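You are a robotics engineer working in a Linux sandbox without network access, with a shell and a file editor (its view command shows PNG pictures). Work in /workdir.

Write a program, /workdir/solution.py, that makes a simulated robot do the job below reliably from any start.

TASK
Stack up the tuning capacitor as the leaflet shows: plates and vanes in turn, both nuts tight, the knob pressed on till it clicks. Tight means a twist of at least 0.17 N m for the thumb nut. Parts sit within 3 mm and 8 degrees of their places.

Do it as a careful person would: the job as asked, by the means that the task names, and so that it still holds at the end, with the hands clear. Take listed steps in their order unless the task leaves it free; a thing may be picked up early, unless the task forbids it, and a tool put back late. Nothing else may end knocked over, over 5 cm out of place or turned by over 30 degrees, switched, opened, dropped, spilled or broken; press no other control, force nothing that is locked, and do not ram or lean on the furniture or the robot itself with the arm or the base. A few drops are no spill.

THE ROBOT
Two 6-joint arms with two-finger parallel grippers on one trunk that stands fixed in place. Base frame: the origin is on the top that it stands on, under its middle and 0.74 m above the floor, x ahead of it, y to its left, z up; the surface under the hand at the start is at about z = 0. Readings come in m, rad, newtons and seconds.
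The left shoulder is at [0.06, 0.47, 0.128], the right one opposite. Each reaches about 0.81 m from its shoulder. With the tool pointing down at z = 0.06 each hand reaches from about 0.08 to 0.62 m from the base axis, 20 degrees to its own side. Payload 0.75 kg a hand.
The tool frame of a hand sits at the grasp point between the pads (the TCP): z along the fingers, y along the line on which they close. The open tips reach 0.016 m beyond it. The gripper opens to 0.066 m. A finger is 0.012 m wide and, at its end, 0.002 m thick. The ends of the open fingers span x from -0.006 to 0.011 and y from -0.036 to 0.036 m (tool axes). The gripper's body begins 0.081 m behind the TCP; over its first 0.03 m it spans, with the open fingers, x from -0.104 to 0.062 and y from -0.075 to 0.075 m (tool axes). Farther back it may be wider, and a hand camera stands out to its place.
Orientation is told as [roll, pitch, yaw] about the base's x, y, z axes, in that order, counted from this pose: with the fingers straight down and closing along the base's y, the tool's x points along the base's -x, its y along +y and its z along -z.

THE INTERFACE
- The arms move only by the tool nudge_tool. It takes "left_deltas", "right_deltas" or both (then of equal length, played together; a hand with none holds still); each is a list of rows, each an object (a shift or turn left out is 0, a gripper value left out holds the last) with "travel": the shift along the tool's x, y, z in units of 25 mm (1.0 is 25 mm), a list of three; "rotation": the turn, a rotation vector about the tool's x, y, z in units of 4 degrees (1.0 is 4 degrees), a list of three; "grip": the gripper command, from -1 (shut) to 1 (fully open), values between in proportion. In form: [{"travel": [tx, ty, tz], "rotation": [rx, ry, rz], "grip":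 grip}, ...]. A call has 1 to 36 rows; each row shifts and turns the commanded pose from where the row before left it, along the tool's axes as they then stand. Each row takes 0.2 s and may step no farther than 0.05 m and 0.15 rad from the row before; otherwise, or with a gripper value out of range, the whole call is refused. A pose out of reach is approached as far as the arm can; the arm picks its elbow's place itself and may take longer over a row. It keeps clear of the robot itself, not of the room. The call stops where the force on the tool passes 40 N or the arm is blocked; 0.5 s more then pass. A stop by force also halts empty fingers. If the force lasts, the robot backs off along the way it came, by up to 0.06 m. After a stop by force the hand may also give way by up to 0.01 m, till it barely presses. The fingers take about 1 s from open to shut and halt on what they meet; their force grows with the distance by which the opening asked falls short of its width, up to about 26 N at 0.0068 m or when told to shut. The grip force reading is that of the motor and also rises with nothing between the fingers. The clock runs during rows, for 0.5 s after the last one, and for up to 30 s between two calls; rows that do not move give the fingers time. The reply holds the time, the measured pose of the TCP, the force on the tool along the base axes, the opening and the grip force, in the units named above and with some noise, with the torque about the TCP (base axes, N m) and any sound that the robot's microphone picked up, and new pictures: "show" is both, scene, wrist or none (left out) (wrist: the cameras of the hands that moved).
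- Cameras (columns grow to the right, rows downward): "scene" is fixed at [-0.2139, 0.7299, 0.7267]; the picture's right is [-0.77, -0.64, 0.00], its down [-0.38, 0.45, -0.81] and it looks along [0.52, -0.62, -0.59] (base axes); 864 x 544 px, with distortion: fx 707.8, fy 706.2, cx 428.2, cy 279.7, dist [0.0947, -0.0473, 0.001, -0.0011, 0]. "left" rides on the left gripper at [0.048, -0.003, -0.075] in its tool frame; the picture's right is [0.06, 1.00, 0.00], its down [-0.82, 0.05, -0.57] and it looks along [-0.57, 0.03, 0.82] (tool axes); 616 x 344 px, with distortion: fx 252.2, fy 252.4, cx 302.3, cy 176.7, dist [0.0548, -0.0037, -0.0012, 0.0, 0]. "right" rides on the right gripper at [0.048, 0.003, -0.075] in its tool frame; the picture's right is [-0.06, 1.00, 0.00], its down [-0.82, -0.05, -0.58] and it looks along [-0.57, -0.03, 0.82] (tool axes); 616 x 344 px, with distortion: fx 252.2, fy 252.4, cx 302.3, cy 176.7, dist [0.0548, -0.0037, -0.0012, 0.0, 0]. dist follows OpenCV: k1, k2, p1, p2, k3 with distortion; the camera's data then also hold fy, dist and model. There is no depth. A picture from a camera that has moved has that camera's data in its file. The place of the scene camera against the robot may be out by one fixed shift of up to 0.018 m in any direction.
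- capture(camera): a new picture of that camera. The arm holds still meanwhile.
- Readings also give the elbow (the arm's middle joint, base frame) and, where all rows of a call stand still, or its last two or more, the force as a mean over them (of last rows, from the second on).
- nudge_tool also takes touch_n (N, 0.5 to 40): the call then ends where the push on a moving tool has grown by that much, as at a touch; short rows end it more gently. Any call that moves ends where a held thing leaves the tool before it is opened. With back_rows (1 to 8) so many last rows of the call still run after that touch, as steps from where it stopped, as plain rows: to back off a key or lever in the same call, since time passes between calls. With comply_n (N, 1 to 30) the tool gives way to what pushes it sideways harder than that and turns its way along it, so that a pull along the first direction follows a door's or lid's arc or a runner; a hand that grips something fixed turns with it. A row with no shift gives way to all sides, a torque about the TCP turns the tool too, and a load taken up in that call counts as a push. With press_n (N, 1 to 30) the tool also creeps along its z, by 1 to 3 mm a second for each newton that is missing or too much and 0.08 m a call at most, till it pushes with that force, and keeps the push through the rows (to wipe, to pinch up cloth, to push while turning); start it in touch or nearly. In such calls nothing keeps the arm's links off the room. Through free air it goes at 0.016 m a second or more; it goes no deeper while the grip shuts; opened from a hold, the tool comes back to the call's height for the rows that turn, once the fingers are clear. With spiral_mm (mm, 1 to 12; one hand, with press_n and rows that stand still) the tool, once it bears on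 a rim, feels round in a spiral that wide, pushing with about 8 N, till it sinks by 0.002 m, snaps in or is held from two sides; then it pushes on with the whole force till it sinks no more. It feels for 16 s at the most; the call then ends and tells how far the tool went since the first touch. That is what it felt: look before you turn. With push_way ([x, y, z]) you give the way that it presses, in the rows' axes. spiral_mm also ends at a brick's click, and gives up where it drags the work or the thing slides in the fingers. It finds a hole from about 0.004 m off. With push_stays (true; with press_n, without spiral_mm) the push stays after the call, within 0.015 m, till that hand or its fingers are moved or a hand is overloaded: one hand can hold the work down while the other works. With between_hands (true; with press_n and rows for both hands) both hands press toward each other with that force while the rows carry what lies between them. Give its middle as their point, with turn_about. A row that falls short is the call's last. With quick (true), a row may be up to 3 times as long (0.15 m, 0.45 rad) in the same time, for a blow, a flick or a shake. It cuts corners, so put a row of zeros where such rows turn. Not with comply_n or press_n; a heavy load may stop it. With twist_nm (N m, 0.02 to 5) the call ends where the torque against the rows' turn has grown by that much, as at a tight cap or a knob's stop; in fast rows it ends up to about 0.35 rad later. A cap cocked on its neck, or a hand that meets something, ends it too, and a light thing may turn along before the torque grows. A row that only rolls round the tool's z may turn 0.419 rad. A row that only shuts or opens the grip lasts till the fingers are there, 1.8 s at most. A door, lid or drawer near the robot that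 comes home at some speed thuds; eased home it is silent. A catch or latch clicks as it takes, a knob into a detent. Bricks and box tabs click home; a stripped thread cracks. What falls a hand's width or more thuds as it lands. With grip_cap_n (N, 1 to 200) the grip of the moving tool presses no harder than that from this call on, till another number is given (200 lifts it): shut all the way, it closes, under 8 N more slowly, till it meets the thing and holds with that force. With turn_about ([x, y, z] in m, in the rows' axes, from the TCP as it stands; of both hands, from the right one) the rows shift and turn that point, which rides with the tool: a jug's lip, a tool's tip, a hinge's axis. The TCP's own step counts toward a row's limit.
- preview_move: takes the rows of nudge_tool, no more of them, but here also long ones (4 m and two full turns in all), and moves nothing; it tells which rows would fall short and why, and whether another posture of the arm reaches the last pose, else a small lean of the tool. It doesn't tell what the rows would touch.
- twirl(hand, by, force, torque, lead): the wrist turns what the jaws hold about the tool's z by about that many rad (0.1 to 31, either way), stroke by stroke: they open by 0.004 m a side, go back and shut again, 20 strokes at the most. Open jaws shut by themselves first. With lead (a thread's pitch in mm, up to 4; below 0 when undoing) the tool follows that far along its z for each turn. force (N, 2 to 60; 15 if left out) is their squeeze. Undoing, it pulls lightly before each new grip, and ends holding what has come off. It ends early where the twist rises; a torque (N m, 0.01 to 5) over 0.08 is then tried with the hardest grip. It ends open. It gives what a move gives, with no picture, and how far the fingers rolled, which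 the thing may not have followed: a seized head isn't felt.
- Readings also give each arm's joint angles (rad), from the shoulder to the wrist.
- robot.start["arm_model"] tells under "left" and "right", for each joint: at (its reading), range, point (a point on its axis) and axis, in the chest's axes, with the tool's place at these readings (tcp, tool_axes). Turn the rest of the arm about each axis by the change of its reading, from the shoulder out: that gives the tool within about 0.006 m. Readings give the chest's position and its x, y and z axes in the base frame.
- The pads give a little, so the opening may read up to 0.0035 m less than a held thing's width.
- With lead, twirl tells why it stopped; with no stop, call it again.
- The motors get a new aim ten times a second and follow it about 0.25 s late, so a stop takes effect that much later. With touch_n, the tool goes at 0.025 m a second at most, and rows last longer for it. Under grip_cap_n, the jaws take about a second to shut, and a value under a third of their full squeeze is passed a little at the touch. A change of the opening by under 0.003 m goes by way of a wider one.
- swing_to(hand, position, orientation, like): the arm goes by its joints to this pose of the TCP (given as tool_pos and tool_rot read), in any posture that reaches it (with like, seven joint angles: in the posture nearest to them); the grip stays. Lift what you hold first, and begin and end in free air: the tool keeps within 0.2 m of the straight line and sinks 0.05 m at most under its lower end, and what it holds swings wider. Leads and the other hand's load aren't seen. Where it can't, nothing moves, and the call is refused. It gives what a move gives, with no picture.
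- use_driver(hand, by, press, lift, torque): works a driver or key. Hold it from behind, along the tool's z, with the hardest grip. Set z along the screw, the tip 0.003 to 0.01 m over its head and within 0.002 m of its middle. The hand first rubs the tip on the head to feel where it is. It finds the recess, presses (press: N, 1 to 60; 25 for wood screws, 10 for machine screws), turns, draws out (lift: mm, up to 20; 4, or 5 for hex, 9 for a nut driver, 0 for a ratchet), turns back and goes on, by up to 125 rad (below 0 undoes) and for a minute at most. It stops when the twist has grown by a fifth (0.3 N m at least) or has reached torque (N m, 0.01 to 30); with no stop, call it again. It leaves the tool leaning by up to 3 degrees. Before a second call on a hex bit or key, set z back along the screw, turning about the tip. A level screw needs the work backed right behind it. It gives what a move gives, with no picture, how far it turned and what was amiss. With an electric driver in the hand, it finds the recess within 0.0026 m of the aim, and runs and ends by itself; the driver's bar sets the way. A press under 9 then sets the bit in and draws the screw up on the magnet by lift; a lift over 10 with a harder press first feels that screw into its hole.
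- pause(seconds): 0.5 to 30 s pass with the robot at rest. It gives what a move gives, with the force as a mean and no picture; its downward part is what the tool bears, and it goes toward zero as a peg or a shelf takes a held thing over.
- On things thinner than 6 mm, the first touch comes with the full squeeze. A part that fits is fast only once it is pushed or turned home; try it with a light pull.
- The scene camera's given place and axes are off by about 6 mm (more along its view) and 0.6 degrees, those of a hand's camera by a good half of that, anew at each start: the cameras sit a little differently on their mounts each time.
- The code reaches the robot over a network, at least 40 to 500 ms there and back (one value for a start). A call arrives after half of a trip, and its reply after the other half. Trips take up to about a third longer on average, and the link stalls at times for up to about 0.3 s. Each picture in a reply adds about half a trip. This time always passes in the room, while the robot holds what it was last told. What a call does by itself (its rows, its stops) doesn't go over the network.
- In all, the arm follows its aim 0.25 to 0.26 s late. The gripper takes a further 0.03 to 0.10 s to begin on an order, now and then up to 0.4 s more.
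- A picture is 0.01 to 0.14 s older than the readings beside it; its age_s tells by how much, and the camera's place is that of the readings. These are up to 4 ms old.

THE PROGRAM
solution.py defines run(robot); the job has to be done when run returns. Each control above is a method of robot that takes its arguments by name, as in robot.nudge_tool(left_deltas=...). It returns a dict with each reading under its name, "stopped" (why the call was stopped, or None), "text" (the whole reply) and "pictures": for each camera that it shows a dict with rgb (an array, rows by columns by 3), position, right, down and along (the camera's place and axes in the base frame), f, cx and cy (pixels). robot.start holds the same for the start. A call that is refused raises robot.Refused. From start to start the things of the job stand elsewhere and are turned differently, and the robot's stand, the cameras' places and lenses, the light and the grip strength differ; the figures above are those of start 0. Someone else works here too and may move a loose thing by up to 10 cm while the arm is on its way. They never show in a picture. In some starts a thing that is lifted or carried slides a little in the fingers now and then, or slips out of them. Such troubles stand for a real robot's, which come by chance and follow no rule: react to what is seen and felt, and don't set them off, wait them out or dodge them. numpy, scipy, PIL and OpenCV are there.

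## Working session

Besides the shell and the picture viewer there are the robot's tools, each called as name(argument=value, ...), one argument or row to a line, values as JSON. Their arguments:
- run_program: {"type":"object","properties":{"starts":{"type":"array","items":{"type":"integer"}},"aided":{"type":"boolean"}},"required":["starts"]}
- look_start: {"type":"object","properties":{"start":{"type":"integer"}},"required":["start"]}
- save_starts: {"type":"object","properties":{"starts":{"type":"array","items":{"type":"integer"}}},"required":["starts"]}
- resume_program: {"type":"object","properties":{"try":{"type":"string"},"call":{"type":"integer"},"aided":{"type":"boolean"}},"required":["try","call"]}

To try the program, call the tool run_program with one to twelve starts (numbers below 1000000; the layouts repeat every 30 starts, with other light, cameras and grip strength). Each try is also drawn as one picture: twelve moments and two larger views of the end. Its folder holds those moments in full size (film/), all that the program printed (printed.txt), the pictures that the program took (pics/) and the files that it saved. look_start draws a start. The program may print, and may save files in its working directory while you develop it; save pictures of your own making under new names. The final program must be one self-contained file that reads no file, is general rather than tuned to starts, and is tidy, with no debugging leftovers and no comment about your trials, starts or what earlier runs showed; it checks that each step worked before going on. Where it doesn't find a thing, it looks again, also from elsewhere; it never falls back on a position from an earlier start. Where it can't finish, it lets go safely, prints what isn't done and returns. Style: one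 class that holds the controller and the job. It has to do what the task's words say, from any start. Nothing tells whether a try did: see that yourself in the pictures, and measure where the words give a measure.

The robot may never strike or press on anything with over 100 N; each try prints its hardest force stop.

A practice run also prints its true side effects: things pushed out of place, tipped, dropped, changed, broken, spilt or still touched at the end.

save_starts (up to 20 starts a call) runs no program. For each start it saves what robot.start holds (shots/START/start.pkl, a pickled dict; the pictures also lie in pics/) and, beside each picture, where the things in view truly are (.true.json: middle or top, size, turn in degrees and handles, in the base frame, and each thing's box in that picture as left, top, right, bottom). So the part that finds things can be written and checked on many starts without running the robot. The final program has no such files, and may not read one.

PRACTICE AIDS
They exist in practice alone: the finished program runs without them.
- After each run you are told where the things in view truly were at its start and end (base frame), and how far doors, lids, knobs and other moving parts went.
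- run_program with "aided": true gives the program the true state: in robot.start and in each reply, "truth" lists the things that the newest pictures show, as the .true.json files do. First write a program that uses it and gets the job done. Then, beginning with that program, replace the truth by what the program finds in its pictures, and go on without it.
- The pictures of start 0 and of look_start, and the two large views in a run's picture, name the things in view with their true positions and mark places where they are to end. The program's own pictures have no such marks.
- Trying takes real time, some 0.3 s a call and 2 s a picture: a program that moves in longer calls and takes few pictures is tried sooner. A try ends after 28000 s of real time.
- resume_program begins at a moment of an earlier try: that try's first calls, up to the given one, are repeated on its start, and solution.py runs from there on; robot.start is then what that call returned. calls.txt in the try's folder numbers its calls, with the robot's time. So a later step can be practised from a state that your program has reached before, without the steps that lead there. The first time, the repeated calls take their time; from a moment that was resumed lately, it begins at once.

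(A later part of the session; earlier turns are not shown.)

```bash
cd /workdir; cat src/o_hand.py src/e_parts.py
```

```text
    # ------------------------------------------------------------ picking up

    def mounting(self, arm, step, held, width):
        """The best turn of a part that sits at held in the hand for going on at step; None if there is none."""
        kind, best = step.kind, None
        lean = np.arccos(np.clip(-held[2, 2], -1, 1))
        tips = apply(inv(held), fingertips(width))[:, 2].reshape(2, 2)
        askew = kind is PLATE and np.ptp(tips.mean(0)) > 0.0028 and tips.mean(0).max() > 0.0012
        off_axis = (kind is NUT or kind is KNOB) and norm(held[:2, 3] + held[:2, 2] * kind.middle[2]) > 0.004
        if lean > kind.most_lean or tips.min() < -0.007 or tips.mean() > kind.shallowest or askew or off_axis:
            return None
        for angle in np.arange(12) * np.pi / 6 if kind.round else (0,):
            seated = self.base @ step.seat @ pose(rot_z(angle)) @ inv(held)
            poses = [shift(z=z) @ seated for z in np.linspace(0, step.mouth + 0.012 - step.seat[2, 3], 4)]
            readings = [readings_for(arm, T) for T in poses]
            if any(q is None for q in readings) or (kind is NUT and self.astride(arm, step, 0.012) is None):
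                continue
            pins = apply(self.base, PINS)
            gap = min(hand_gap(T, width + extra, pins) for T in poses for extra in (0, 0.008))
            room = min(self.clearance(arm, q, width + 0.01, with_base=False) for q in readings[::3])
            if gap > 0.001 and room > 0.005:
                q = readings[-1]
                cost = 300 * max(0, 0.005 - gap) + 0.1 * abs(q[5]) + 3 * max(0, 0.75 - q[2]) + 3 * max(0, abs(q[5]) - 2.7)
                if best is None or cost < best.cost:
                    best = Record(cost=cost, angle=angle)
        return best

    def grasp_options(self, part):
        """All grips of a part with the leans that the hand may take, cheapest first; after a miss the fingers go in closer."""
        kind, options, lowest = part.kind, [], lowest_point(part)
        leeway = ((0.014, 0.014, 0.008) if kind.round else (0.012, 0.005, 0.005))[len(part.tried) % 3]
        for grip in kind.grips:
            upright = part.T @ grip.T
            contact = np.array([0.003 * (not kind.round), 0, grip.contact])
            slope = -np.arcsin(np.clip(upright[2, 1], -1, 1))
            thin = kind is PLATE and not grip.on_part
            for level, pitch in itertools.product((0, 0.5, 1) if 0.06 < abs(slope) < 0.7 else (0,), PITCHES):
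                T = turned_about(upright, contact, turn((-level * slope, 0, 0)) @ rot_y(pitch))
                T = T @ shift(z=thin * abs(level * slope) * grip.width / 2)
                lean = np.arccos(np.clip(-T[2, 2], -1, 1))
                if lean < 1.1:
                    opening = min(OPEN, grip.width + (0.012 if grip.on_part else leeway))
                    sunk = max(0.0, lowest - apply(T, fingertips(opening))[:, 2].min())
                    cost = 3 * abs(pitch) + 2 * abs(level * slope) + 1.5 * lean + 250 * sunk + grip.cost + 3 * (abs(pitch) > 2.55)
                    cost += thin * 2000 * max(0.0, sunk - (0.0005 if level else 0.0025))
                    cost += sum(2.5 * likeness(T, failed.T) + 3 * (failed.width == grip.width) * (kind is PLATE)
                                for failed in part.tried)
                    options.append(Record(T=T, grip=grip, width=grip.width, opening=opening, cost=cost))
        return sorted(options, key=lambda option: option.cost)

    def plan_grasp(self, part, step, before=None, firmness=0.0):
        """The best grasp of a part: rather one that lets it go on at step directly, and one like the plan before."""
        others = [apply(p.T, p.kind.points[::3]) for p in self.parts
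                  if p is not part and norm(p.T[:3, 3] - part.T[:3, 3]) < 0.2]
        others += [apply(self.base @ done.seat, done.kind.points[::3]) for done in self.stack]
        others = np.vstack([apply(self.base, PINS), apply(self.base, BASE.points), *others])
        best = None
        for option in self.grasp_options(part):
            if best is not None and option.cost > best.total:
                break
            for arm in self.arms:
                ends = [readings_for(arm, option.T @ shift(z=z)) for z in (0.004, -0.035)]
                if any(q is None for q in ends):
                    continue
                room = min(self.clearance(arm, q, option.opening, with_base=False) for q in ends) - 0.003 * part.refusals
                gap = min(hand_gap(option.T @ shift(z=z), option.opening, others) for z in (0, -0.02))
                if room < 0.002:
                    continue
                q = ends[1]
                total = (option.cost + 60 * max(0, 0.02 - room) + 300 * max(0, 0.008 - room) + 400 * max(0, 0.004 - gap) + 0.1 * abs(q[5])
                         + 3 * max(0, 0.75 - q[2]) + 0.15 * norm(q - arm.q) + self.landing_cost(part, option))
                if before is not None:
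                    total += firmness * (not same_way(before, arm, option.T))
                if step is not None and (best is None or total < best.total):
                    mounting = self.mounting(arm, step, inv(option.T) @ part.T, option.width)
                    total += 4 if mounting is None else mounting.cost
                if best is None or total < best.total:
                    best = Record(**vars(option), arm=arm, total=total)
        if best: self.say('grasp', best.arm.hand, [g is best.grip for g in part.kind.grips].index(True), round(best.cost, 2), round(best.total, 2), np.arccos(-best.T[2, 2]) / DEG)  #dbg
        return best

    def landing_cost(self, part, option):
        """Grows with the share of the fingertips that would come down on something that lies on the mat."""
        tips = apply(option.T, np.vstack([fingertips(option.opening + extra) for extra in (-0.004, 0.004, 0.01)]))
        if not part.views or option.grip.on_part or lowest_point(part) > 0.005:
            return 0.0
        risk = np.interp(tips[:, 2], (0.006, 0.008, 0.011, 0.016), (5, 3, 1.5 * (part.kind is PLATE), 0))
        seen = np.array([mat_at(view, tips * (1, 1, 0)) for view in part.views])
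        return np.mean(((seen.min(0) < 0) & (seen.max(0) <= 0)) * risk)

    def approach(self, plan):
        """The pose, backed off along the fingers, from which the hand goes in."""
        for back in (0.075, 0.055):
            q = readings_for(plan.arm, plan.T @ shift(z=-back))
            if q is not None and self.clearance(plan.arm, q, plan.opening) > 0.005:
                return plan.T @ shift(z=-back)
        return plan.T @ shift(z=-0.035)

    def pick(self, part, step=None):
        """Looks at a part from close by and picks it up; gives the arm that holds it, or None."""
        plan, examined = self.plan_grasp(part, step), False
        for firmness in (0.3, 0.7, 1.5, 5):
            if plan is not None:
                self.make_way(plan.arm)
                view = self.look(plan.arm, readings_for(plan.arm, self.approach(plan)), grip=OPEN)
                there = self.sight_part(view, part, part.kind.sure_score) or examined
                if not there:
                    there = examined = self.examine(part)
            if plan is None or not there:
                self.lose(part)
                return None
            before, plan = plan, self.plan_grasp(part, step, plan, firmness)
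            if plan is not None and same_way(before, plan.arm, plan.T) and norm(plan.arm.q - view.q) < 0.01:
                if self.grasp(part, plan):
                    return plan.arm
                break
        part.failures += 1
        return None

    def grasp(self, part, plan):
        """Goes in from the approach, shuts the fingers and lifts; tells whether the part came along."""
        arm, kind = plan.arm, part.kind
        held = inv(plan.T) @ part.T
        part.tried.append(plan)
        if not self.can_follow(arm, [readings_for(arm, plan.T @ shift(z=z)) for z in (-0.035, 0.004)]):
            self.say('cannot follow')  #dbg
            part.refusals += 1
            return False
        self.slide(arm, true_tool(arm, arm.q), plan.T @ shift(z=-0.03), grip=plan.opening, still=2, show='wrist')
        before = apply(part.T, kind.middle)
        seen = self.sight_part(self.wrist_view(arm, self.reply), part, kind.sure_score)
        if not seen and not kind.round:
            self.retreat(arm, self.approach(plan))
            self.lose(part)
            return False
        moved = apply(part.T, kind.middle) - before
        goal = shift(*moved) @ plan.T
        above = goal @ shift(z=-0.022)
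        q = readings_for(arm, above)
        within = min(kind.aim_within, (plan.opening - plan.width) / 4.5)
        if norm(moved) > 0.008 or q is None or not self.settle(arm, q, np.array([(0, 0, TIP)]), within):
            self.retreat(arm, self.approach(plan))
            return False
        softness = min(1.0, (norm(goal[:2, 3] - arm.shoulder[:2]) / 0.45) ** 2)
        if not self.descend(arm, above, goal @ shift(z=kind.press * softness), 0.0012 + 0.004 * softness):
            self.swing(arm, arm.q)
        short = (inv(true_tool(arm, arm.q)) @ goal)[2, 3]
        self.say('at grasp', moved * 1e3, twist_of(inv(goal) @ true_tool(arm, arm.q)) * 1e3, self.reply[arm.hand + '_force'])  #dbg
        shut = short < TIP - plan.grip.contact + 0.0005 or len(part.tried) > 3
        if shut:
            self.set_grip(arm, 0)
        self.say('shut', arm.width, plan.width)  #dbg
        if shut and abs(arm.width - plan.width + 0.0008) < (0.003 if kind.round else 0.005):
            arm.load = Record(kind=kind, part=part, T=shift(z=max(short, 0)) @ held, width=arm.width)
            self.forget(part)
        else:
            if arm.width < 0.004 and (not seen or part.score < 0.75):
                self.lose(part)
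            self.set_grip(arm, plan.opening)
        self.retreat(arm, self.approach(plan), show='none' if arm.load is None else 'wrist', still=2)
        return arm.load is not None and self.check_load(arm, 0.004) is not None

    def descend(self, arm, start, end, step):
        """Goes on from a settled pose along a line, keeping the aim's offset so that no joint stirs needlessly."""
        count = int(np.ceil(norm(end[:3, 3] - start[:3, 3]) / step + 1e-9))
        first = readings_for(arm, start)
        readings = [readings_for(arm, between(start, end, share)) for share in np.arange(1, count + 1) / count]
        aims = [arm.aim + q - first - 2 * LAG * np.clip((first - q) / 0.006, 0, 1) for q in readings if q is not None]
        return self.send(arm, aims)

    def check_load(self, arm, doubt):
        """Measures the carried part anew and gives the view; if it cannot be made out, it is put down."""
        view = self.wrist_view(arm, self.reply) if arm.hand in (self.reply.get('pictures') or ()) else self.look(arm)
        if arm.width < arm.load.width - 0.014 or arm.width < 0.008:
            self.give_up_load(arm)
        if self.inspect_load(view, doubt) or self.inspect_load(view, 0.01):
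            return view
        self.rise(arm, 0.13 if beyond_base(true_tool(arm, arm.q)[None, :3, 3], self.base) < 0.05 else 0)
        self.put_down(arm)
        return None

    def give_up_load(self, arm):
        """Takes note that the carried part has left the hand, and breaks off what was being done with it."""
        load, arm.load = arm.load, None
        self.lose(new_part(load.kind, shift(*true_tool(arm, arm.q)[:2, 3]), 1.0))
        self.set_grip(arm, load.width + 0.012)
        self.rise(arm, SHAFT_TOP + 0.028)
        raise Dropped(f'the {load.kind.name} left the {arm.hand} hand')

    def forget(self, part):
        self.parts = [other for other in self.parts if other is not part]
        self.spares = [other for other in self.spares if not overlap(other, part)]

    def lose(self, part):
        self.say('LOST', part.kind.name, part.T[:3, 3])  #dbg
        self.forget(part)
        self.lost.append(part)

    # ------------------------------------------------------------ putting down

    def free_spots(self, arm, radius, keep_off, taker):
        """Places on the bare mat with room for a thing of this radius, the handiest for arm and taker first."""
        room = cv2.distanceTransform(self.mat.astype(np.uint8), cv2.DIST_L2, 3)[::5, ::5].ravel() * CELL
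        spots = GRID[::5, ::5].reshape(-1, 3)
        for part in self.parts:
            room = np.minimum(room, np.linalg.norm(spots - apply(part.T, part.kind.middle), axis=1) - part.kind.radius)
        for centre in (self.base[:3, 3], *keep_off):
            room = np.minimum(room, np.linalg.norm(spots - centre, axis=1) - 0.11)
        cost = (np.linalg.norm(spots - true_tool(arm, arm.q)[:3, 3] * (1, 1, 0), axis=1)
                + sum(weight * np.maximum(0, np.abs(np.hypot(*(spots - one.shoulder)[:, :2].T) - 0.38) - 0.13)
                      for one, weight in ((arm, 3), (taker, 8)))
                + 15 * np.maximum(0, radius + 0.022 - room) + 3 * np.maximum(0, 0.09 - self.beyond_room(spots + 0.05 * UP))
                + 5 * np.maximum(0, 0.17 - np.linalg.norm(spots, axis=1)) + 5 * np.maximum(0, 0.08 - spots[:, 0]))
        return spots[np.argsort(cost)[:150]]

    def plan_put_down(self, arm, keep_off, taker):
        """The tool's pose that sets the carried part on the mat as level as the hand's bulk allows."""
        load = arm.load
        level = inv(load.T)[:3, :3]
        lean = turn_of(align(level[:, 2], -UP))
        for most in (1.3, 1.05) * (load.kind.flip is not None and norm(lean) > 1.6) + (0.85, 0.77, 0.7, 0.55, 0.3, 0.0):
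            rot = turn(unit(lean) * max(0.0, norm(lean) - most)) @ level
            lowest = min(lowest_point(Record(kind=load.kind, T=pose(rot) @ load.T)), (fingertips(load.width) @ rot[2]).min())
            middle = rot @ apply(load.T, load.kind.middle) * (1, 1, 0)
            for spot in self.free_spots(arm, load.kind.radius, keep_off, taker)[::3 if most else 1]:
                found = []
                for heading in np.arange(12) * np.pi / 6:
                    T = flat(*spot[:2], heading) @ pose(rot, -middle - lowest * UP)
                    ends = [readings_for(arm, shift(z=z) @ T) for z in (-0.003, 0.05)]
                    if all(q is not None and self.clearance(arm, q) > 0.004 for q in ends):
                        found.append((norm(ends[1] - arm.q), T))
                if found:
                    return min(found, key=lambda item: item[0])[1]
        return None

    def put_down(self, arm, keep_off=(), taker=None):
        """Sets the carried part flat on a free piece of the mat, to be gripped anew from there."""
        load, keep_off = arm.load, list(keep_off)
        for _ in range(4):
            goal = self.plan_put_down(arm, keep_off, taker or arm)
            self.say('put down', load.kind.name, goal is not None and goal[:3, 3])  #dbg
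            if goal is None:
                break
            if self.travel(arm, readings_for(arm, shift(z=0.05) @ goal), still=0):
                self.slide(arm, shift(z=0.05) @ goal, shift(z=-0.002) @ goal, step=0.007)
            T = true_tool(arm, arm.q)
            if norm(T[:3, 3] - goal[:3, 3]) < 0.022:
                arm.load, rests = None, T @ load.T
                self.set_grip(arm, load.width + 0.014)
                self.retreat(arm, shift(z=0.02) @ T @ shift(z=-0.04), still=0)
                self.parts.append(new_part(load.kind, flat(*rests[:2, 3], yaw_of(rests))))
                self.parts[-1].failures = load.part.failures + 0.3
                return
            keep_off.append(goal[:3, 3] * (1, 1, 0))
            self.rise(arm, 0.1)
        raise Unfinished(f'there is no place to put the {load.kind.name} down')


# ---------------------------------------------------------------- the parts, their grips and their seats

TIP = 17.3 * MM
POST_TOP, SHAFT_TOP, SQUARE_TOP, DECK, PITCH = 91.8 * MM, 102 * MM, 71 * MM, 22.8 * MM, 12 * MM


def grip_at(x, y, heading, width, tips, touch, cost=0.0, on_part=False):
    """A grip from above (mm): the tool's x along heading, the tips at one height and the contact at another."""
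    return Record(T=pose(rot_z(heading + np.pi) @ DOWN, (x * MM, y * MM, tips * MM + TIP)), width=width * MM,
                  contact=TIP - (touch - tips) * MM, cost=cost, on_part=on_part)


def kind_of(name, shape, colour, grips, holes=((0, 0),), **traits):
    """A kind of part: how it looks, how it is gripped, where its holes are and how it wants handling."""
    points = shape.edges[:, :3] * MM
    middle = (points.min(0) + points.max(0)) / 2
    usual = dict(round=False, least_score=0.45, sure_score=0.45, most_lean=13 * DEG, aim_within=0.002, press=0.001,
                 plunge=0.017, started=0.004, flip=None)
    return Record(name=name, shape=shape, colour=colour, points=points, middle=middle, grips=grips,
                  radius=np.linalg.norm(points - middle, axis=1).max(),
                  holes=np.array([(x, y, 0) for x, y in holes]) * MM, **{**usual, **traits})


def round_kind(name, shape, colour, width, tips, touch, **traits):
    grips = [grip_at(0, 0, a, width, tips, touch) for a in np.arange(16) * np.pi / 8]
    return kind_of(name, shape, colour, grips, round=True, aim_within=0.0012, **traits)


def strip_grips(y, width, touch, places):
    """Grips across a plate; those from which the camera sees both holes cost least."""
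    return [grip_at(side * x, y, heading, width, 0, touch, cost + 0.8 * (side * np.cos(heading) < 0))
            for x, cost in places.items() for side in (-1, 1) for heading in (0, np.pi)]


POSTS = ((-POST_X, 0), (POST_X, 0))
PITCHES = np.r_[0, np.outer((8, 18, 30, 42, 54, 66, 80, 95, 115, 130, 142, 154, 170), (-1, 1)).ravel()] * DEG
WHITE, STEEL = ((0.2, 1.2), (0.12, 0.3), (-0.24, -0.04)), ((-0.45, 1.2), (0.13, 0.29), (-0.28, -0.06))
BRASS, BLACK = ((-0.5, 1.2), (0.15, 0.62), (0.22, 1.4)), ((-2.2, -0.45), (0.1, 0.36), (-0.24, 0.0))
RED, MIRRORING = ((-1.3, 0.3), (0.6, 1.6), (-0.25, 0.25)), ((-0.65, 1.2), (0.14, 0.28), (-0.28, 0.01))
BASE = kind_of('base', base_shape(), WHITE, [])
BOSS_GRIPS = [grip_at(side * POST_X, 0, a, 16, 5.5, 9, 2 + 0.8 * abs(np.cos(a)), True)
              for side in (-1, 1) for a in np.arange(8) * np.pi / 4]
BLADE_GRIPS = [grip_at(14 * np.cos(a), 14 * np.sin(a), a + side * np.pi / 2, 51.9, 3.5, 9.3, abs(a) / 2)
               for a in np.arange(-60, 61, 15) * DEG for side in (-1, 1)]
PLATE = kind_of('plate', plate_shape(), STEEL, strip_grips(-0.45, 44.3, 3.7, {36: 0, 27: 0.3, 45: 0.6}) + BOSS_GRIPS, POSTS,
                shallowest=0.0028, press=0.003, flip=rot_y(np.pi))
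END_PLATE = kind_of('end plate', end_plate_shape(), WHITE, strip_grips(-13, 54, 4, {26: 0, 18: 0.3, 8: 0.8, 36: 3}), POSTS,
                    shallowest=0.005, plunge=0.027, started=0.0135)
VANE = kind_of('vane', vane_shape(), BRASS, BLADE_GRIPS, shallowest=0.008, flip=turn((np.pi, 0, 0)))
COLLAR = round_kind('collar', round_shape(8.65, 0.5, 10, 3.27), RED, 17.7, 2, 6, shallowest=0.007, sure_score=0.6)
NUT = round_kind('thumb nut', nut_shape(), MIRRORING, 24.8, 3, 8, shallowest=0.009, sure_score=0.6, most_lean=5 * DEG,
                 plunge=0.014, started=0.003)
KNOB = round_kind('knob', round_shape(18.6, 0.5, 20, 0), BLACK, 37.4, 6, 13, shallowest=0.014, most_lean=6 * DEG, started=0.002)


def new_part(kind, T, score=0.0, spread=None):
    return Record(kind=kind, T=T, score=score, spread=spread, views=[], tried=[], failures=0, refusals=0, sought=False)


def lowest_point(part):
    return apply(part.T, part.kind.points)[:, 2].min()


def fingertips(width):
    return np.array([(x, side * width / 2, TIP) for x in (-0.0025, 0.008) for side in (-1, 1)])


def assembly_steps():
    """What goes on, in the leaflet's order: the kind, its seat in the base's frame, and the top of its pins."""
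    posts, shaft = (0, POST_Y * MM), (0, SHAFT_Y * MM)
    steps = []
    for level in range(4):
        steps.append(Record(kind=PLATE, seat=shift(*posts, DECK + level * PITCH), mouth=POST_TOP))
        steps.append(Record(kind=VANE, seat=shift(*shaft, DECK + level * PITCH), mouth=SHAFT_TOP))
    top = DECK + 4 * PITCH
    steps.append(Record(kind=END_PLATE, seat=shift(*posts, top), mouth=SHAFT_TOP))
    steps.append(Record(kind=COLLAR, seat=shift(*shaft, top + 8 * MM), mouth=SHAFT_TOP))
    for side in (-1, 1):
        steps.append(Record(kind=NUT, seat=shift(side * POST_X * MM, POST_Y * MM, top + 8 * MM), mouth=POST_TOP))
    steps.append(Record(kind=KNOB, seat=shift(*shaft, top + 18 * MM), mouth=SHAFT_TOP))
    return steps


def stacked_shape(steps):
    """The base, hidden in part by what has been put on it."""
    def grown(inside, x, y):
        return lambda u, v: inside(u - x, v - y) + 0.6

    shape = base_shape()
    for step in steps:
        x, y, z = step.seat[:3, 3] / MM
        shape.slabs += [(z0 + z, z1 + z, grown(inside, x, y)) for z0, z1, inside in step.kind.shape.slabs]
        shape.rods += [(u + x, v + y, r + 0.6, z0 + z, z1 + z, 0) for u, v, r, z0, z1, _ in step.kind.shape.rods]
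    return shape


def pin_points():
    """Points along the axes of the posts and the shaft, in the base's frame."""
    pins = ((-POST_X, POST_Y, POST_TOP), (POST_X, POST_Y, POST_TOP), (0, SHAFT_Y, SHAFT_TOP))
    return np.vstack([np.linspace((x * MM, y * MM, DECK), (x * MM, y * MM, top - 2 * MM), 16) for x, y, top in pins])


PINS = pin_points()


# ---------------------------------------------------------------- the robot's own bulk

def hand_gap(T, width, points):
    """How near the fingers and the body of a hand at T come to these points."""
    x, y, z = (apply(inv(T), points) / MM).T
    y = np.abs(y) - width / 2 / MM
    levels = (-81, -52, -38, 17.3)
    finger = np.maximum.reduce([np.interp(z, levels, (-22, -28, -22.5, -2.5)) - x,
                                x - np.interp(z, levels, (22, 26, 29, 8)),
                                y - np.interp(z, levels, (29, 29, 27, 2)), -y, z - 17.3])
    rail = np.maximum.reduce([np.abs(x) - 26, np.abs(y + width / 2 / MM) - 75, z + 78])
    camera = np.sqrt((x - 50) ** 2 + (y + width / 2 / MM) ** 2 + (z + 80) ** 2) - 14
    return np.minimum.reduce([finger, rail, camera]).min() * MM


def hand_spheres(width):
    """Centres and radii in the tool frame: eight for the fingers, four for their rail and camera, four for the wrist."""
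    w = width / 2 / MM
    fingers = [(x, side * (w + y), z, r) for side in (-1, 1)
               for x, y, z, r in ((3, 1, 12, 7), (3, 7, -12, 16), (-9, 14, -48, 21), (11, 14, -43, 20))]
    body = [(0, -52, -94, 30), (0, 0, -94, 30), (0, 52, -94, 30), (50, 0, -80, 14), (-83, 0, -122, 32),
            (0, 0, -135, 34), (0, 0, -170, 36), (0, 0, -200, 38)]
    return np.array(fingers + body) * MM


def link_spheres(arm, q):
    """Centres and radii of the forearm, the elbow and the upper arm's corner, in the base frame."""
    q = q + arm.errors[:6]
    upper = rot_z(q[0]) @ rot_y(q[1])
    elbow, along = arm.shoulder + upper @ UPPER_ARM, (upper @ rot_y(q[2]))[:, 2]
    return np.array([(*(elbow + s * along), 0.04) for s in (0, 0.08, 0.16, 0.24)]
                    + [(*(arm.shoulder + 0.3 * upper[:, 2]), 0.05)])


def outside(*depths):
    """Distance from a body, given the distances beyond each of its bounding faces."""
    depths = np.array(depths)
    return np.linalg.norm(np.maximum(depths, 0), axis=0) + np.minimum(depths.max(0), 0)


def beyond_column(points, centre, radius, height):
    return outside(np.hypot(*(points[:, :2] - centre[:2]).T) - radius, points[:, 2] - height)


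def beyond_rod(points, a, b, radius):
    share = np.clip((points - a) @ (b - a) / ((b - a) @ (b - a)), 0, 1)
    return np.linalg.norm(points - a - share[:, None] * (b - a), axis=1) - radius


LEAFLET_HALF, LEAFLET_DEPTH, LEAFLET_HEIGHT = 0.21, 0.0965, 0.265


def beyond_leaflet(points, T):
    depth, side, z = np.abs(apply(inv(T), points)).T
    face = (depth * LEAFLET_HEIGHT + (z - LEAFLET_HEIGHT) * LEAFLET_DEPTH) / np.hypot(LEAFLET_HEIGHT, LEAFLET_DEPTH)
    return outside(side - LEAFLET_HALF, face, z - LEAFLET_HEIGHT)


def beyond_base(points, T):
    local = apply(inv(T), points)
    x, y, z = local.T
    return np.minimum.reduce([outside(np.abs(x) - 0.079, np.abs(y) - 0.061, z - DECK),
                              outside(np.abs(x) - 0.061, np.abs(y + 0.007) - 0.046, z - 0.093),
                              beyond_column(local, (0, SHAFT_Y * MM), 0.019, 0.112)])


def same_way(plan, arm, T):
    """Whether a grasp by this arm at T is approached as the planned one is."""
    return arm is plan.arm and norm(turn_of(inv(plan.T) @ T)) < 0.3


def overlap(a, b):
    """Whether two parts would lie in the same place."""
    apart = norm((apply(a.T, a.kind.middle) - apply(b.T, b.kind.middle))[:2])
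    breadth = max(np.ptp(part.kind.points[:, :2], axis=0).min() for part in (a, b))
    return apart < max(breadth / 2 + 0.004, 0.024 * (a.kind is b.kind))
```

```bash
cd /workdir; cat src/m_motion.py src/p_mount.py
```

```text
# ---------------------------------------------------------------- the controller and the job

OPEN, ASTRIDE = 0.066, 0.042
SLIP_LEVER = 0.0048  # the twist that surely gets through to a nut, per newton of grip


class CapacitorJob:
    def __init__(self, robot):
        self.robot = robot
        self.arms = [self.new_arm('left', (-1, 1, 1, -1, 1, -1)), self.new_arm('right', (1, 1, 1, 1, 1, 1))]
        self.reply, self.sounds = None, ''
        self.note(robot.start)
        self.sightings, self.marks = [], []
        self.base, self.base_fresh, self.base_placed = None, False, None
        self.leaflet = None
        self.back_wall, self.side_wall, self.table_edge = 0.68, -0.6, 0.6
        self.mat = np.zeros(GRID.shape[:2], bool)
        self.parts, self.spares, self.lost, self.stack = [], [], [], []
        self.searches = itertools.cycle(SEARCHES)
        self.log = []  #dbg

    def new_arm(self, hand, signs):
        start = self.robot.start
        shoulder = np.add(start['chest position'], start['arm_model'][hand]['point'][1])
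        seat = inv(read_pose(start, hand)) @ view_of(start['pictures'][hand]).T
        q = inverse(shoulder, read_pose(start, hand))
        return Record(hand=hand, shoulder=shoulder, signs=np.array(signs), side=np.sign(shoulder[1]), seat=seat,
                      seat_score=0.0, errors=np.zeros(21), q=q, aim=q, aim_known=False, width=0.0, strength=15.0, load=None)

    # ------------------------------------------------------------ moving

    def note(self, reply):
        self.reply = reply
        self.sounds += str(reply.get('heard') or '')
        for arm in self.arms:
            angles = np.delete(reply[arm.hand + '_joint angles'], 2) * arm.signs
            finer = inverse(arm.shoulder, read_pose(reply, arm.hand))
            arm.q = finer if finer is not None and np.abs(finer - angles).max() < 0.02 else angles
            arm.width = reply[arm.hand + '_grip_width']
            arm.strength = max(arm.strength, reply[arm.hand + '_grasp_force'])
        if reply['stopped']: self.say('STOPPED', reply['stopped'])  #dbg
        return reply

    def swing(self, arm, q):
        """Swings to the joint angles q, which also makes the commanded pose known again."""
        aim = q - DROOP * weight_torques(q)
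        T = forward(arm.shoulder, aim)
        try:
            self.note(self.robot.swing_to(hand=arm.hand, position=T[:3, 3].tolist(),
                                          orientation=Rotation.from_matrix(T[:3, :3] @ DOWN).as_euler('xyz').tolist(),
                                          like=np.insert(aim * arm.signs, 2, 0).tolist()))
        except self.robot.Refused:
            self.say('SWING REFUSED')  #dbg
            return
        arm.aim_known = not self.reply['stopped']
        arm.aim = aim if arm.aim_known else arm.q

    def play(self, arm, rows, aim, grip, **options):
        """Runs rows that bring the motors' aim to these joint angles; tells whether the arm went unhindered."""
        if grip is not None:
            rows[0] = {**rows[0], 'grip': float(np.clip(2 * grip / OPEN - 1, -1, 1))}
        for first in range(0, len(rows), 36):
            chosen = options if first + 36 >= len(rows) else {k: v for k, v in options.items() if k != 'show'}
            self.note(self.robot.nudge_tool(**{arm.hand + '_deltas': rows[first:first + 36]}, **chosen))
            if self.reply['stopped'] or 'out of reach' in self.reply['text']:
                if not self.reply['stopped']: self.say('SHORT', [line for line in self.reply['text'].split('\n') if 'out of reach' in line])  #dbg
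                arm.aim, arm.aim_known = arm.q, False
                if arm.load is not None and 'left the tool' in (self.reply['stopped'] or ''):
                    self.give_up_load(arm)
                return False
        arm.aim, arm.aim_known = (arm.q, False) if 'press_n' in options else (aim, arm.aim_known)
        return True

    def send(self, arm, aims, stride=0.04, still=1, grip=None, **options):
        """Leads the motors' aim through these joint angles."""
        path = [arm.aim]
        for aim in aims:
            path += joint_steps(arm.shoulder, path[-1], aim, stride, min(0.135, 5 * stride))
        path += path[-1:] * still
        return self.play(arm, rows_between([forward(arm.shoulder, q) for q in path]), path[-1], grip, **options)

    def roll(self, arm, to, grip=None, step=0.4, **options):
        """Sets the grip, if given, and then rolls the hand about its fingers to this angle of the last joint."""
        count = int(abs(to - arm.aim[5]) / step) + 1
        rows = [{'travel': [0, 0, 0]}] * (grip is not None) + [{'rotation': [0, 0, float(to - arm.aim[5]) / count / (4 * DEG)]}] * count
        return self.play(arm, rows, np.r_[arm.aim[:5], to], grip, **options)

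    def move(self, arm, readings, **options):
        """Goes through these joint readings, aiming beyond each for the joints' sag and friction."""
        aims, before = [], arm.q
        for q in readings:
            aims.append(q - DROOP * weight_torques(q) + LAG * np.clip((q - before) / 0.002, -1, 1))
            before = q
        return self.send(arm, aims, **options)

    def slide(self, arm, start, end, step=0.01, **options):
        """Moves the tool along the straight line between two poses, as far as that is in reach."""
        count = int(np.ceil(norm(end[:3, 3] - start[:3, 3]) / step + 1e-9))
        readings = [readings_for(arm, between(start, end, share)) for share in np.arange(1, count + 1) / count]
        return self.move(arm, [q for q in readings if q is not None] or [arm.q], **options)

    def retreat(self, arm, end, **options):
        return self.slide(arm, true_tool(arm, arm.q), end, **options)

    def settle(self, arm, q, points, tolerance):
        """Comes down onto the readings q again and again till the tool's points lie within tolerance in x and y."""
        wanted = apply(true_tool(arm, q), points)
        aim = q - DROOP * weight_torques(q) + LAG
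        for attempt in range(12):
            back = aim - LAG - (0.012, 0.025, 0.02, 0.025, 0.025, 0.025)
            if not self.send(arm, [back, back, aim], stride=0.012):
                return False
            miss = apply(true_tool(arm, arm.q), points) - wanted
            if np.linalg.norm(miss[:, :2], axis=1).max() < tolerance * (1 + 0.08 * attempt) and abs(miss[0, 2]) < 0.004:
                break
            aim = aim + (q - arm.q) / (attempt + 1.3)
        self.say('settle', attempt + 1, miss.ravel() * 1e3)  #dbg
        return True

    def can_follow(self, arm, readings):
        """Whether the controller, which keeps clear of the robot's own body, would go through these readings."""
        rows = rows_between([forward(arm.shoulder, q) for q in (arm.aim, *readings)])
        return 'fall short' not in self.robot.preview_move(**{arm.hand + '_deltas': rows})['text']

    def set_grip(self, arm, width):
        return self.send(arm, [], still=2, grip=width)

    # ------------------------------------------------------------ keeping clear

    def beyond_room(self, points, with_base=True):
        """How far each point is from the walls, the leaflet, the mast and the capacitor."""
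        gaps = [self.back_wall - points[:, 0], points[:, 1] - self.side_wall,
                beyond_column(points, (0, 0), 0.04, 2.0), beyond_column(points, (0, 0), 0.056, 0.075)]
        if self.leaflet is not None:
            gaps.append(beyond_leaflet(points, self.leaflet))
        if with_base and self.base is not None:
            gaps.append(beyond_base(points, self.base))
        return np.min(gaps, 0)

    def clearance(self, arm, q, width=OPEN, load=None, with_base=True):
        """The least gap between the arm, with what it carries, and what it must not touch; the wrist always minds the base."""
        T = true_tool(arm, q)
        hand = hand_spheres(width)
        if load is not None:
            carried = apply(load.T, load.kind.points[::12])
            hand = np.vstack([hand, np.c_[carried, np.full(len(carried), 0.003)]])
        centres, radii = apply(T, hand[:, :3]), hand[:, 3]
        links = link_spheres(arm, q)
        room = self.beyond_room(centres, with_base)
        room[12:16] = self.beyond_room(centres[12:16])
        own = np.minimum.reduce([beyond_column(centres, arm.shoulder, 0.102, 0.077),
                                 beyond_column(apply(forward(arm.shoulder, q), hand[:, :3]), arm.shoulder, 0.11, 0.083),
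                                 beyond_column(centres, arm.shoulder, 0.055, 0.15),
                                 beyond_rod(centres, arm.shoulder, links[-1, :3], 0.02)])
        return min((np.minimum(room, own) - radii).min(),
                   (self.beyond_room(links[:, :3]) - links[:, 3]).min(),
                   (centres[8:16, 2] - radii[8:16]).min() - 0.02)

    def route(self, arm, goal, wary):
        """Joint readings to pass through on the way to goal: the first of several ways that is clear enough."""
        def raised(q):
            T = true_tool(arm, q)
            rise = max(0.0, 0.165 - T[2, 3])
            above = readings_for(arm, shift(z=rise) @ T)
            return q - (0, rise / max(0.4, norm(T[:3, 3] - arm.shoulder)), 0, 0, 0, 0) if above is None else above

        def drawn_in(q, roll):
            return np.array([q[0], -0.1, 1.7, 0, 1.54, roll])

        def margin(q):
            height = true_tool(arm, q)[2, 3] - (0.05 if arm.load is None else 0.07)
            return min(self.clearance(arm, q, max(arm.width, 0.03), arm.load), height)

        a, b = arm.q, goal
        inner = [drawn_in(a, a[5]), drawn_in(b, b[5])]
        ways = [[], [raised(a), raised(b)], [raised(a), inner[0], raised(b)], [raised(a), inner[1], raised(b)],
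                inner, [raised(a), *inner, raised(b)], [raised(a), inner[0], drawn_in(b, a[5]), inner[1], raised(b)]]
        ways = ways[5:] if wary else ways
        enough = min(0.025, margin(a), margin(b)) - 0.003
        margins = []
        for way in ways:
            stops = [a, *way, b]
            margins.append(min((margin(q) for one, other in zip(stops, stops[1:])
                                for q in joint_steps(arm.shoulder, one, other, 0.025, 0.2)), default=enough))
            if margins[-1] >= enough:
                break
        if max(margins) < enough: self.say('TIGHT ROUTE', enough, margins)  #dbg
        return [*ways[int(np.argmax(margins))], b]

    def travel(self, arm, goal, **options):
        """Goes to the readings goal; if it meets something on the way, it tries once more, drawn in and high up."""
        for wary in (False, True):
            if not arm.aim_known:
                self.swing(arm, arm.q)
            if self.move(arm, self.route(arm, goal, wary), **options):
                return True
        return False

    def rise(self, arm, height, **options):
        """Draws the hand straight up till its fingertips are at this height."""
        T = true_tool(arm, arm.q)
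        if not arm.aim_known:
            self.swing(arm, arm.q)
        return self.slide(arm, T, shift(z=max(0.005, height + TIP - T[2, 3])) @ T, **options)

    def park(self, arm):
        home = np.array([-0.2 * arm.side, -0.3, 1.7, 0, 1.74, np.clip(arm.q[5], -1, 1)])
        if np.abs(arm.q - home).max() > 0.08:
            self.travel(arm, home, still=0)

    def make_way(self, arm):
        for other in self.arms:
            if other is not arm:
                self.park(other)

    # ------------------------------------------------------------ putting parts on

    def thread(self, arm, step):
        """Gets the carried part started on its pins and gives its seat as this arm sees it; else puts it down."""
        load, kind = arm.load, step.kind
        rise, angle, base = step.mouth - step.seat[2, 3], None, None

        def tool_at(height):
            return seat @ shift(z=rise + height) @ inv(load.T)

        for attempt in range(7):
            mounting = self.mounting(arm, step, load.T, load.width)
            if mounting is None:
                break
            if attempt == 0:
                angle = mounting.angle
                seat = self.base @ step.seat @ pose(rot_z(angle))
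                high = readings_for(arm, tool_at(0.03))
                self.travel(arm, readings_for(arm, tool_at(0.012)) - (0, 0.035, 0, 0, 0, 0) if high is None else high, still=0)
            self.retreat(arm, tool_at(0.011), still=2, show='wrist')
            view = self.check_load(arm, 0.002)
            if view is None:
                return None
            below = self.base_below(view)
            if below is None and base is None:
                below = self.base_beside(arm, tool_at(0.04))
                self.retreat(arm, tool_at(0.011))
            base = base if below is None else below
            if base is None and not self.base_fresh:
                self.put_down(arm, [apply(self.base, corner) for corner in itertools.product((-0.08, 0.08), (-0.08, 0.08), [0])])
                self.find_base_again()
                return None
            seat = (self.base if base is None else base) @ step.seat @ pose(rot_z(angle))
            aside = shift(*(0.0009 * (attempt > 1) * rot_z(2.4 * attempt)[:, 0]))
            q = readings_for(arm, aside @ tool_at(0))
            if q is None:
                break
            dip = np.array([0, 1 / norm(tool_at(0)[:2, 3] - arm.shoulder[:2]), 0, 0, 0, 0])
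            self.settle(arm, q - 0.006 * dip, apply(load.T, kind.holes), kind.aim_within / 2)
            before = load.T
            self.say('over', self.offsets(arm, seat @ shift(z=rise)))  #dbg
            self.send(arm, [arm.aim + kind.plunge * dip], stride=0.003, still=2, show='wrist')
            if self.check_load(arm, 0.002) is None:
                return None
            holes = apply(inv(seat @ shift(z=rise)) @ true_tool(arm, arm.q) @ load.T, kind.holes)
            tipped = norm(np.cross(before[:3, 2], load.T[:3, 2]))
            self.say('plunged', self.offsets(arm, seat @ shift(z=rise)), tipped, self.reply[arm.hand + '_force'])  #dbg
            if holes[:, 2].max() < -kind.started and tipped < 0.06 + 0.06 * kind.round:
                return seat
            self.send(arm, [arm.aim - (kind.plunge + 0.018) * dip], stride=0.005, still=0)
        self.put_down(arm, taker=self.nearest_arm(step, arm))
        return None

    def nearest_arm(self, step, preferred):
        """The preferred arm if the seat of this step is well within its reach, else the nearer one."""
        def distance(arm):
            return np.linalg.norm(apply(self.base @ step.seat, step.kind.holes * 0.75)[:, :2] - arm.shoulder[:2], axis=1).min()

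        return preferred if distance(preferred) < 0.55 else min(self.arms, key=distance)

    def offsets(self, arm, T):  #dbg
        return (apply(inv(T) @ true_tool(arm, arm.q) @ arm.load.T, arm.load.kind.holes) - arm.load.kind.holes).ravel() * 1e3  #dbg

    def lower(self, arm, step, seat):
        """Lets a started part down to its seat, in stages; where it catches, it is eased up and turned a little."""
        def height():
            return apply(inv(seat) @ true_tool(arm, arm.q) @ arm.load.T, step.kind.holes)[:, 2].mean()

        def go(a, b, yaw, **options):
            start, end = (seat @ flat(0, 0, yaw, z) @ inv(arm.load.T) for z in (a, b))
            if readings_for(arm, end) is None:
                start, end = (shift(z=z - a) @ true_tool(arm, arm.q) for z in (a, b))
            return self.slide(arm, start, end, step=0.006, **options)

        goals = [-0.002]
        if step.kind is VANE and step.seat[2, 3] < SQUARE_TOP - 0.015 and height() > SQUARE_TOP - step.seat[2, 3] - 0.005:
            goals.insert(0, SQUARE_TOP - 0.011 - step.seat[2, 3])
        for goal in goals:
            for yaw in np.array([0, 0, 0.06, -0.06, 0.12, -0.12]) * (step.kind is VANE):
                go(height(), goal, yaw)
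                self.say('lowered', goal, self.offsets(arm, seat), self.reply[arm.hand + '_force'])  #dbg
                if height() < max(goal, 0) + 0.0065 or step.kind is KNOB:
                    break
                go(height(), height() + 0.006, yaw, still=2)
                self.inspect_load(self.look(arm), 0.002)
        if step.kind is KNOB and not self.clicked():
            self.send(arm, [], still=8, press_n=11)

    def widest_opening(self, T, width):
        pins = apply(self.base, PINS)
        return width + max((0.016, 0.012, 0.009), key=lambda more: min(hand_gap(T, width + more, pins), 0.002) + more / 10)

    def release(self, arm):
        """Opens as wide as the pins allow and draws the hand up."""
        load, arm.load = arm.load, None
        if not arm.aim_known:
            self.swing(arm, arm.q)
        self.set_grip(arm, self.widest_opening(true_tool(arm, arm.q), load.width))
        self.rise(arm, SHAFT_TOP + 0.028, still=0)

    def on_pins(self, view, step):
        """The fit of a step's part on its pins, relative to its seat; None if nothing like it is there."""
        base, kind = self.base_below(view), step.kind
        seat = inv(view.T) @ (self.base if base is None else base) @ step.seat
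        heights = np.arange(0, step.mouth + 0.004 - step.seat[2, 3], 0.003)
        fits = [fit_shape(view, kind.shape, seat @ shift(z=z), (0.0006, 0.0006, 0.003, 0.04, 0.04, 0.05), (3, 2, 1.5)) for z in heights]
        if kind is VANE:
            fits += [fit_shape(view, kind.shape, seat @ flat(0, 0, yaw, z), (0.0006, 0.0006, 0.003, 0.04, 0.04, 0.1))
                     for yaw in (-0.3, -0.15, 0.15, 0.3) for z in heights[np.abs(heights + step.seat[2, 3] - SQUARE_TOP) < 0.006]]
        fit = max(fits, key=lambda fit: fit.score)
        self.say('SEAT', kind.name, fit.score, fit.count, twist_of(inv(seat) @ fit.T) * 1e3, colour_merit(view, kind, view.T @ fit.T), [round(f.score, 2) for f in fits])  #dbg
        if fit.score < (0.45 if kind.round else 0.53) or fit.count < 20 or colour_merit(view, kind, view.T @ fit.T) < 0.4 - 1.6 * fit.score:
            return None
        T = inv(seat) @ fit.T
        home = (apply(T, kind.holes)[:, 2].max() < (0.0045 if kind.round else 0.0028) and tilt_of(T) < 0.11
                and (kind.round or abs(yaw_of(T)) < 0.11))
        return Record(T=T, score=fit.score, home=home)

    def check_seat(self, arm, step):
        """How a step's part sits on its pins: as the hand over it sees it, and from other sides if that is unclear."""
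        seen = [self.on_pins(self.look(arm, grip=OPEN), step)]
        if seen[0] is None or seen[0].score < 0.6 or not seen[0].home:
            seen += [self.on_pins(view, step) for view in self.look_around(apply(self.base, step.seat[:3, 3]), 0.19, 2)]
        return max((fit for fit in seen if fit is not None), key=lambda fit: fit.score, default=None)

    def reseat(self, arm, step, held, seen):
        """Takes hold again of a part that hangs on its pins, in the grip that it came in, and lowers it anew."""
        goal = self.base @ step.seat @ seen.T @ inv(held.T)
        above = shift(z=SHAFT_TOP + 0.028 + TIP - goal[2, 3]) @ goal
        if readings_for(arm, goal) is None or readings_for(arm, above) is None:
            return
        self.make_way(arm)
        self.travel(arm, readings_for(arm, above), grip=self.widest_opening(goal, held.width))
        self.slide(arm, above, goal, step=0.007)
        self.set_grip(arm, 0)
        arm.load = held
        if abs(arm.width - held.width) < 0.004 and self.inspect_load(self.look(arm), 0.004):
            self.lower(arm, step, self.base @ step.seat @ pose(rot_z(yaw_of(seen.T) * step.kind.round)))
        self.release(arm)

    # ------------------------------------------------------------ the nuts and the knob

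    def astride(self, arm, step, height, heading=None, seat=None):
        """Readings with the hand upright over a step's seat and its tips at height; heading counts from the base's x."""
        seat = self.base @ step.seat if seat is None else seat
        poses = [seat @ pose(rot_z(a) @ DOWN, (0, 0, height + TIP)) @ shift(x=-0.002 * (heading is not None))
                 for a in (np.arange(6) if heading is None else (heading, heading + np.pi))]
        readings = [q for q in (readings_for(arm, T) for T in poses) if q is not None]
        return min(readings, key=lambda q: abs(q[5]) - 20 * min(self.clearance(arm, q, ASTRIDE, None, False), 0.02), default=None)

    def twist(self, arm, to, torque, step, **options):
        """Shuts the fingers on a nut and rolls them to this angle; tells whether the twist grew by torque on the way."""
        self.roll(arm, to, 0, step, twist_nm=torque, **options, **self.dbg_show)
        return 'torque' in (self.reply['stopped'] or '')

    def regrip(self, arm, q):
        """Lets go of a nut, centres the open hand on it and only then rolls to the readings q."""
        self.set_grip(arm, ASTRIDE)
        self.swing(arm, arm.q)
        self.move(arm, [np.r_[q[:5], arm.q[5]] - (0, 0.008, 0, 0, 0, 0), q - (0, 0.008, 0, 0, 0, 0), q], stride=0.03)

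    def stands_fast(self, arm, q):
        """Whether a nut withstands a slow twist of nearly as much as the fingers can pass on by friction."""
        self.regrip(arm, q)
        self.set_grip(arm, 0)
        fast = self.twist(arm, arm.aim[5] + 0.7, SLIP_LEVER * arm.strength, 0.08)
        self.say('fast', fast, arm.q[5] - q[5], arm.strength, self.reply[arm.hand + '_wrist_torque'], self.nut_truth(self.step))  #dbg
        return fast and arm.width > 0.02

    def run_down(self, arm, q, turns):
        """Spins a nut down its post in long strokes, for these turns and on till it stands fast; tells whether it does."""
        low, high = (max(a for a in np.arange(0, 2.76, 0.25)
                         if all(self.clearance(arm, np.r_[q[:5], side * b], ASTRIDE, None, False) > 0.005 for b in np.arange(0.25, a + 0.1, 0.25)))
                     for side in (-1, 1))
        done = 0.0
        for stroke in range(int(4 + 7 * (turns + 3) / max(low + high, 1))):
            off = norm((true_tool(arm, arm.q) - true_tool(arm, q))[:3, 3])
            if off > 0.0025 or not arm.aim_known:
                self.set_grip(arm, ASTRIDE)
                if not arm.aim_known:
                    self.swing(arm, arm.q)
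                self.move(arm, [np.r_[q[:5], arm.q[5]]], stride=0.004)
            self.roll(arm, -low, ASTRIDE)
            stiff = self.twist(arm, high, 0.25 if done + (low + high) / (2 * np.pi) < turns else SLIP_LEVER * arm.strength, 0.4)
            done += (arm.q[5] + low) / (2 * np.pi)
            self.say('stroke', done, off * 1e3, arm.width, self.reply[arm.hand + '_wrist_torque'], self.reply[arm.hand + '_grasp_force'], self.nut_truth(self.step))  #dbg
            if arm.width < 0.02:
                return False
            if done > turns + 1.4 * (not stiff):
                if self.stands_fast(arm, np.r_[q[:5], np.clip(arm.q[5], -low, max(-low, high - 0.7))]):
                    return True
                if done > turns + 3:
                    break
        return False

    def twist_tight(self, arm, q):
        """Twists a seated nut on in short strokes, with the fingertips pressing the stack together."""
        for stroke in range(3):
            self.regrip(arm, q)
            self.set_grip(arm, 0.03)
            self.send(arm, [], still=8, press_n=6)
            stiff = self.twist(arm, arm.aim[5] + 1.0, 0.27, 0.12, press_n=6)
            self.say('twist', not stiff, arm.q[5] - q[5], arm.width, self.reply[arm.hand + '_wrist_torque'], self.nut_truth(self.step))  #dbg
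            if stiff and stroke > 0:
                break

    def tighten(self, arm, step, seat, turns=5.6):
        """Screws down the nut that the hand is at, and lets go of it; tells whether it is tight."""
        arm.load, tight = None, False
        self.step = step  #dbg
        over, across = self.astride(arm, step, 0.005, seat=seat), self.astride(arm, step, 0.004, 0.7, seat)
        if over is not None and across is not None:
            self.run_down(arm, over, turns)
            if arm.width > 0.02:
                self.twist_tight(arm, across)
                tight = self.stands_fast(arm, across)
        self.set_grip(arm, ASTRIDE)
        self.rise(arm, SHAFT_TOP + 0.028, still=0)
        return tight

    def retighten(self, arm, step, turns):
        """Goes back to a nut that is on its post and screws it further down; tells whether it is tight."""
        above, over = (self.astride(arm, step, height) for height in (0.045, 0.005))
        if above is None or over is None:
            return False
        self.make_way(arm)
        base = self.base_below(self.look(arm, above, grip=ASTRIDE))
        return self.tighten(arm, step, (self.base if base is None else base) @ step.seat, turns)

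    def clicked(self):
        return max(self.sounds.rfind('snap'), self.sounds.rfind('click')) > self.sounds.rfind('pop')

    def press_knob(self, arm, step):
        """Pushes the knob on with the shut fingers, harder each time, till it clicks."""
        above, onto = (self.astride(arm, step, height, 0.0) for height in (0.05, 0.03))
        if above is None or onto is None:
            return
        self.make_way(arm)
        self.travel(arm, above, grip=0.008)
        self.move(arm, [onto], stride=0.006)
        for force in (10, 18, 28):
            self.send(arm, [], still=10, press_n=force)
            if self.clicked():
                break
        self.rise(arm, SHAFT_TOP + 0.03, still=0)
```

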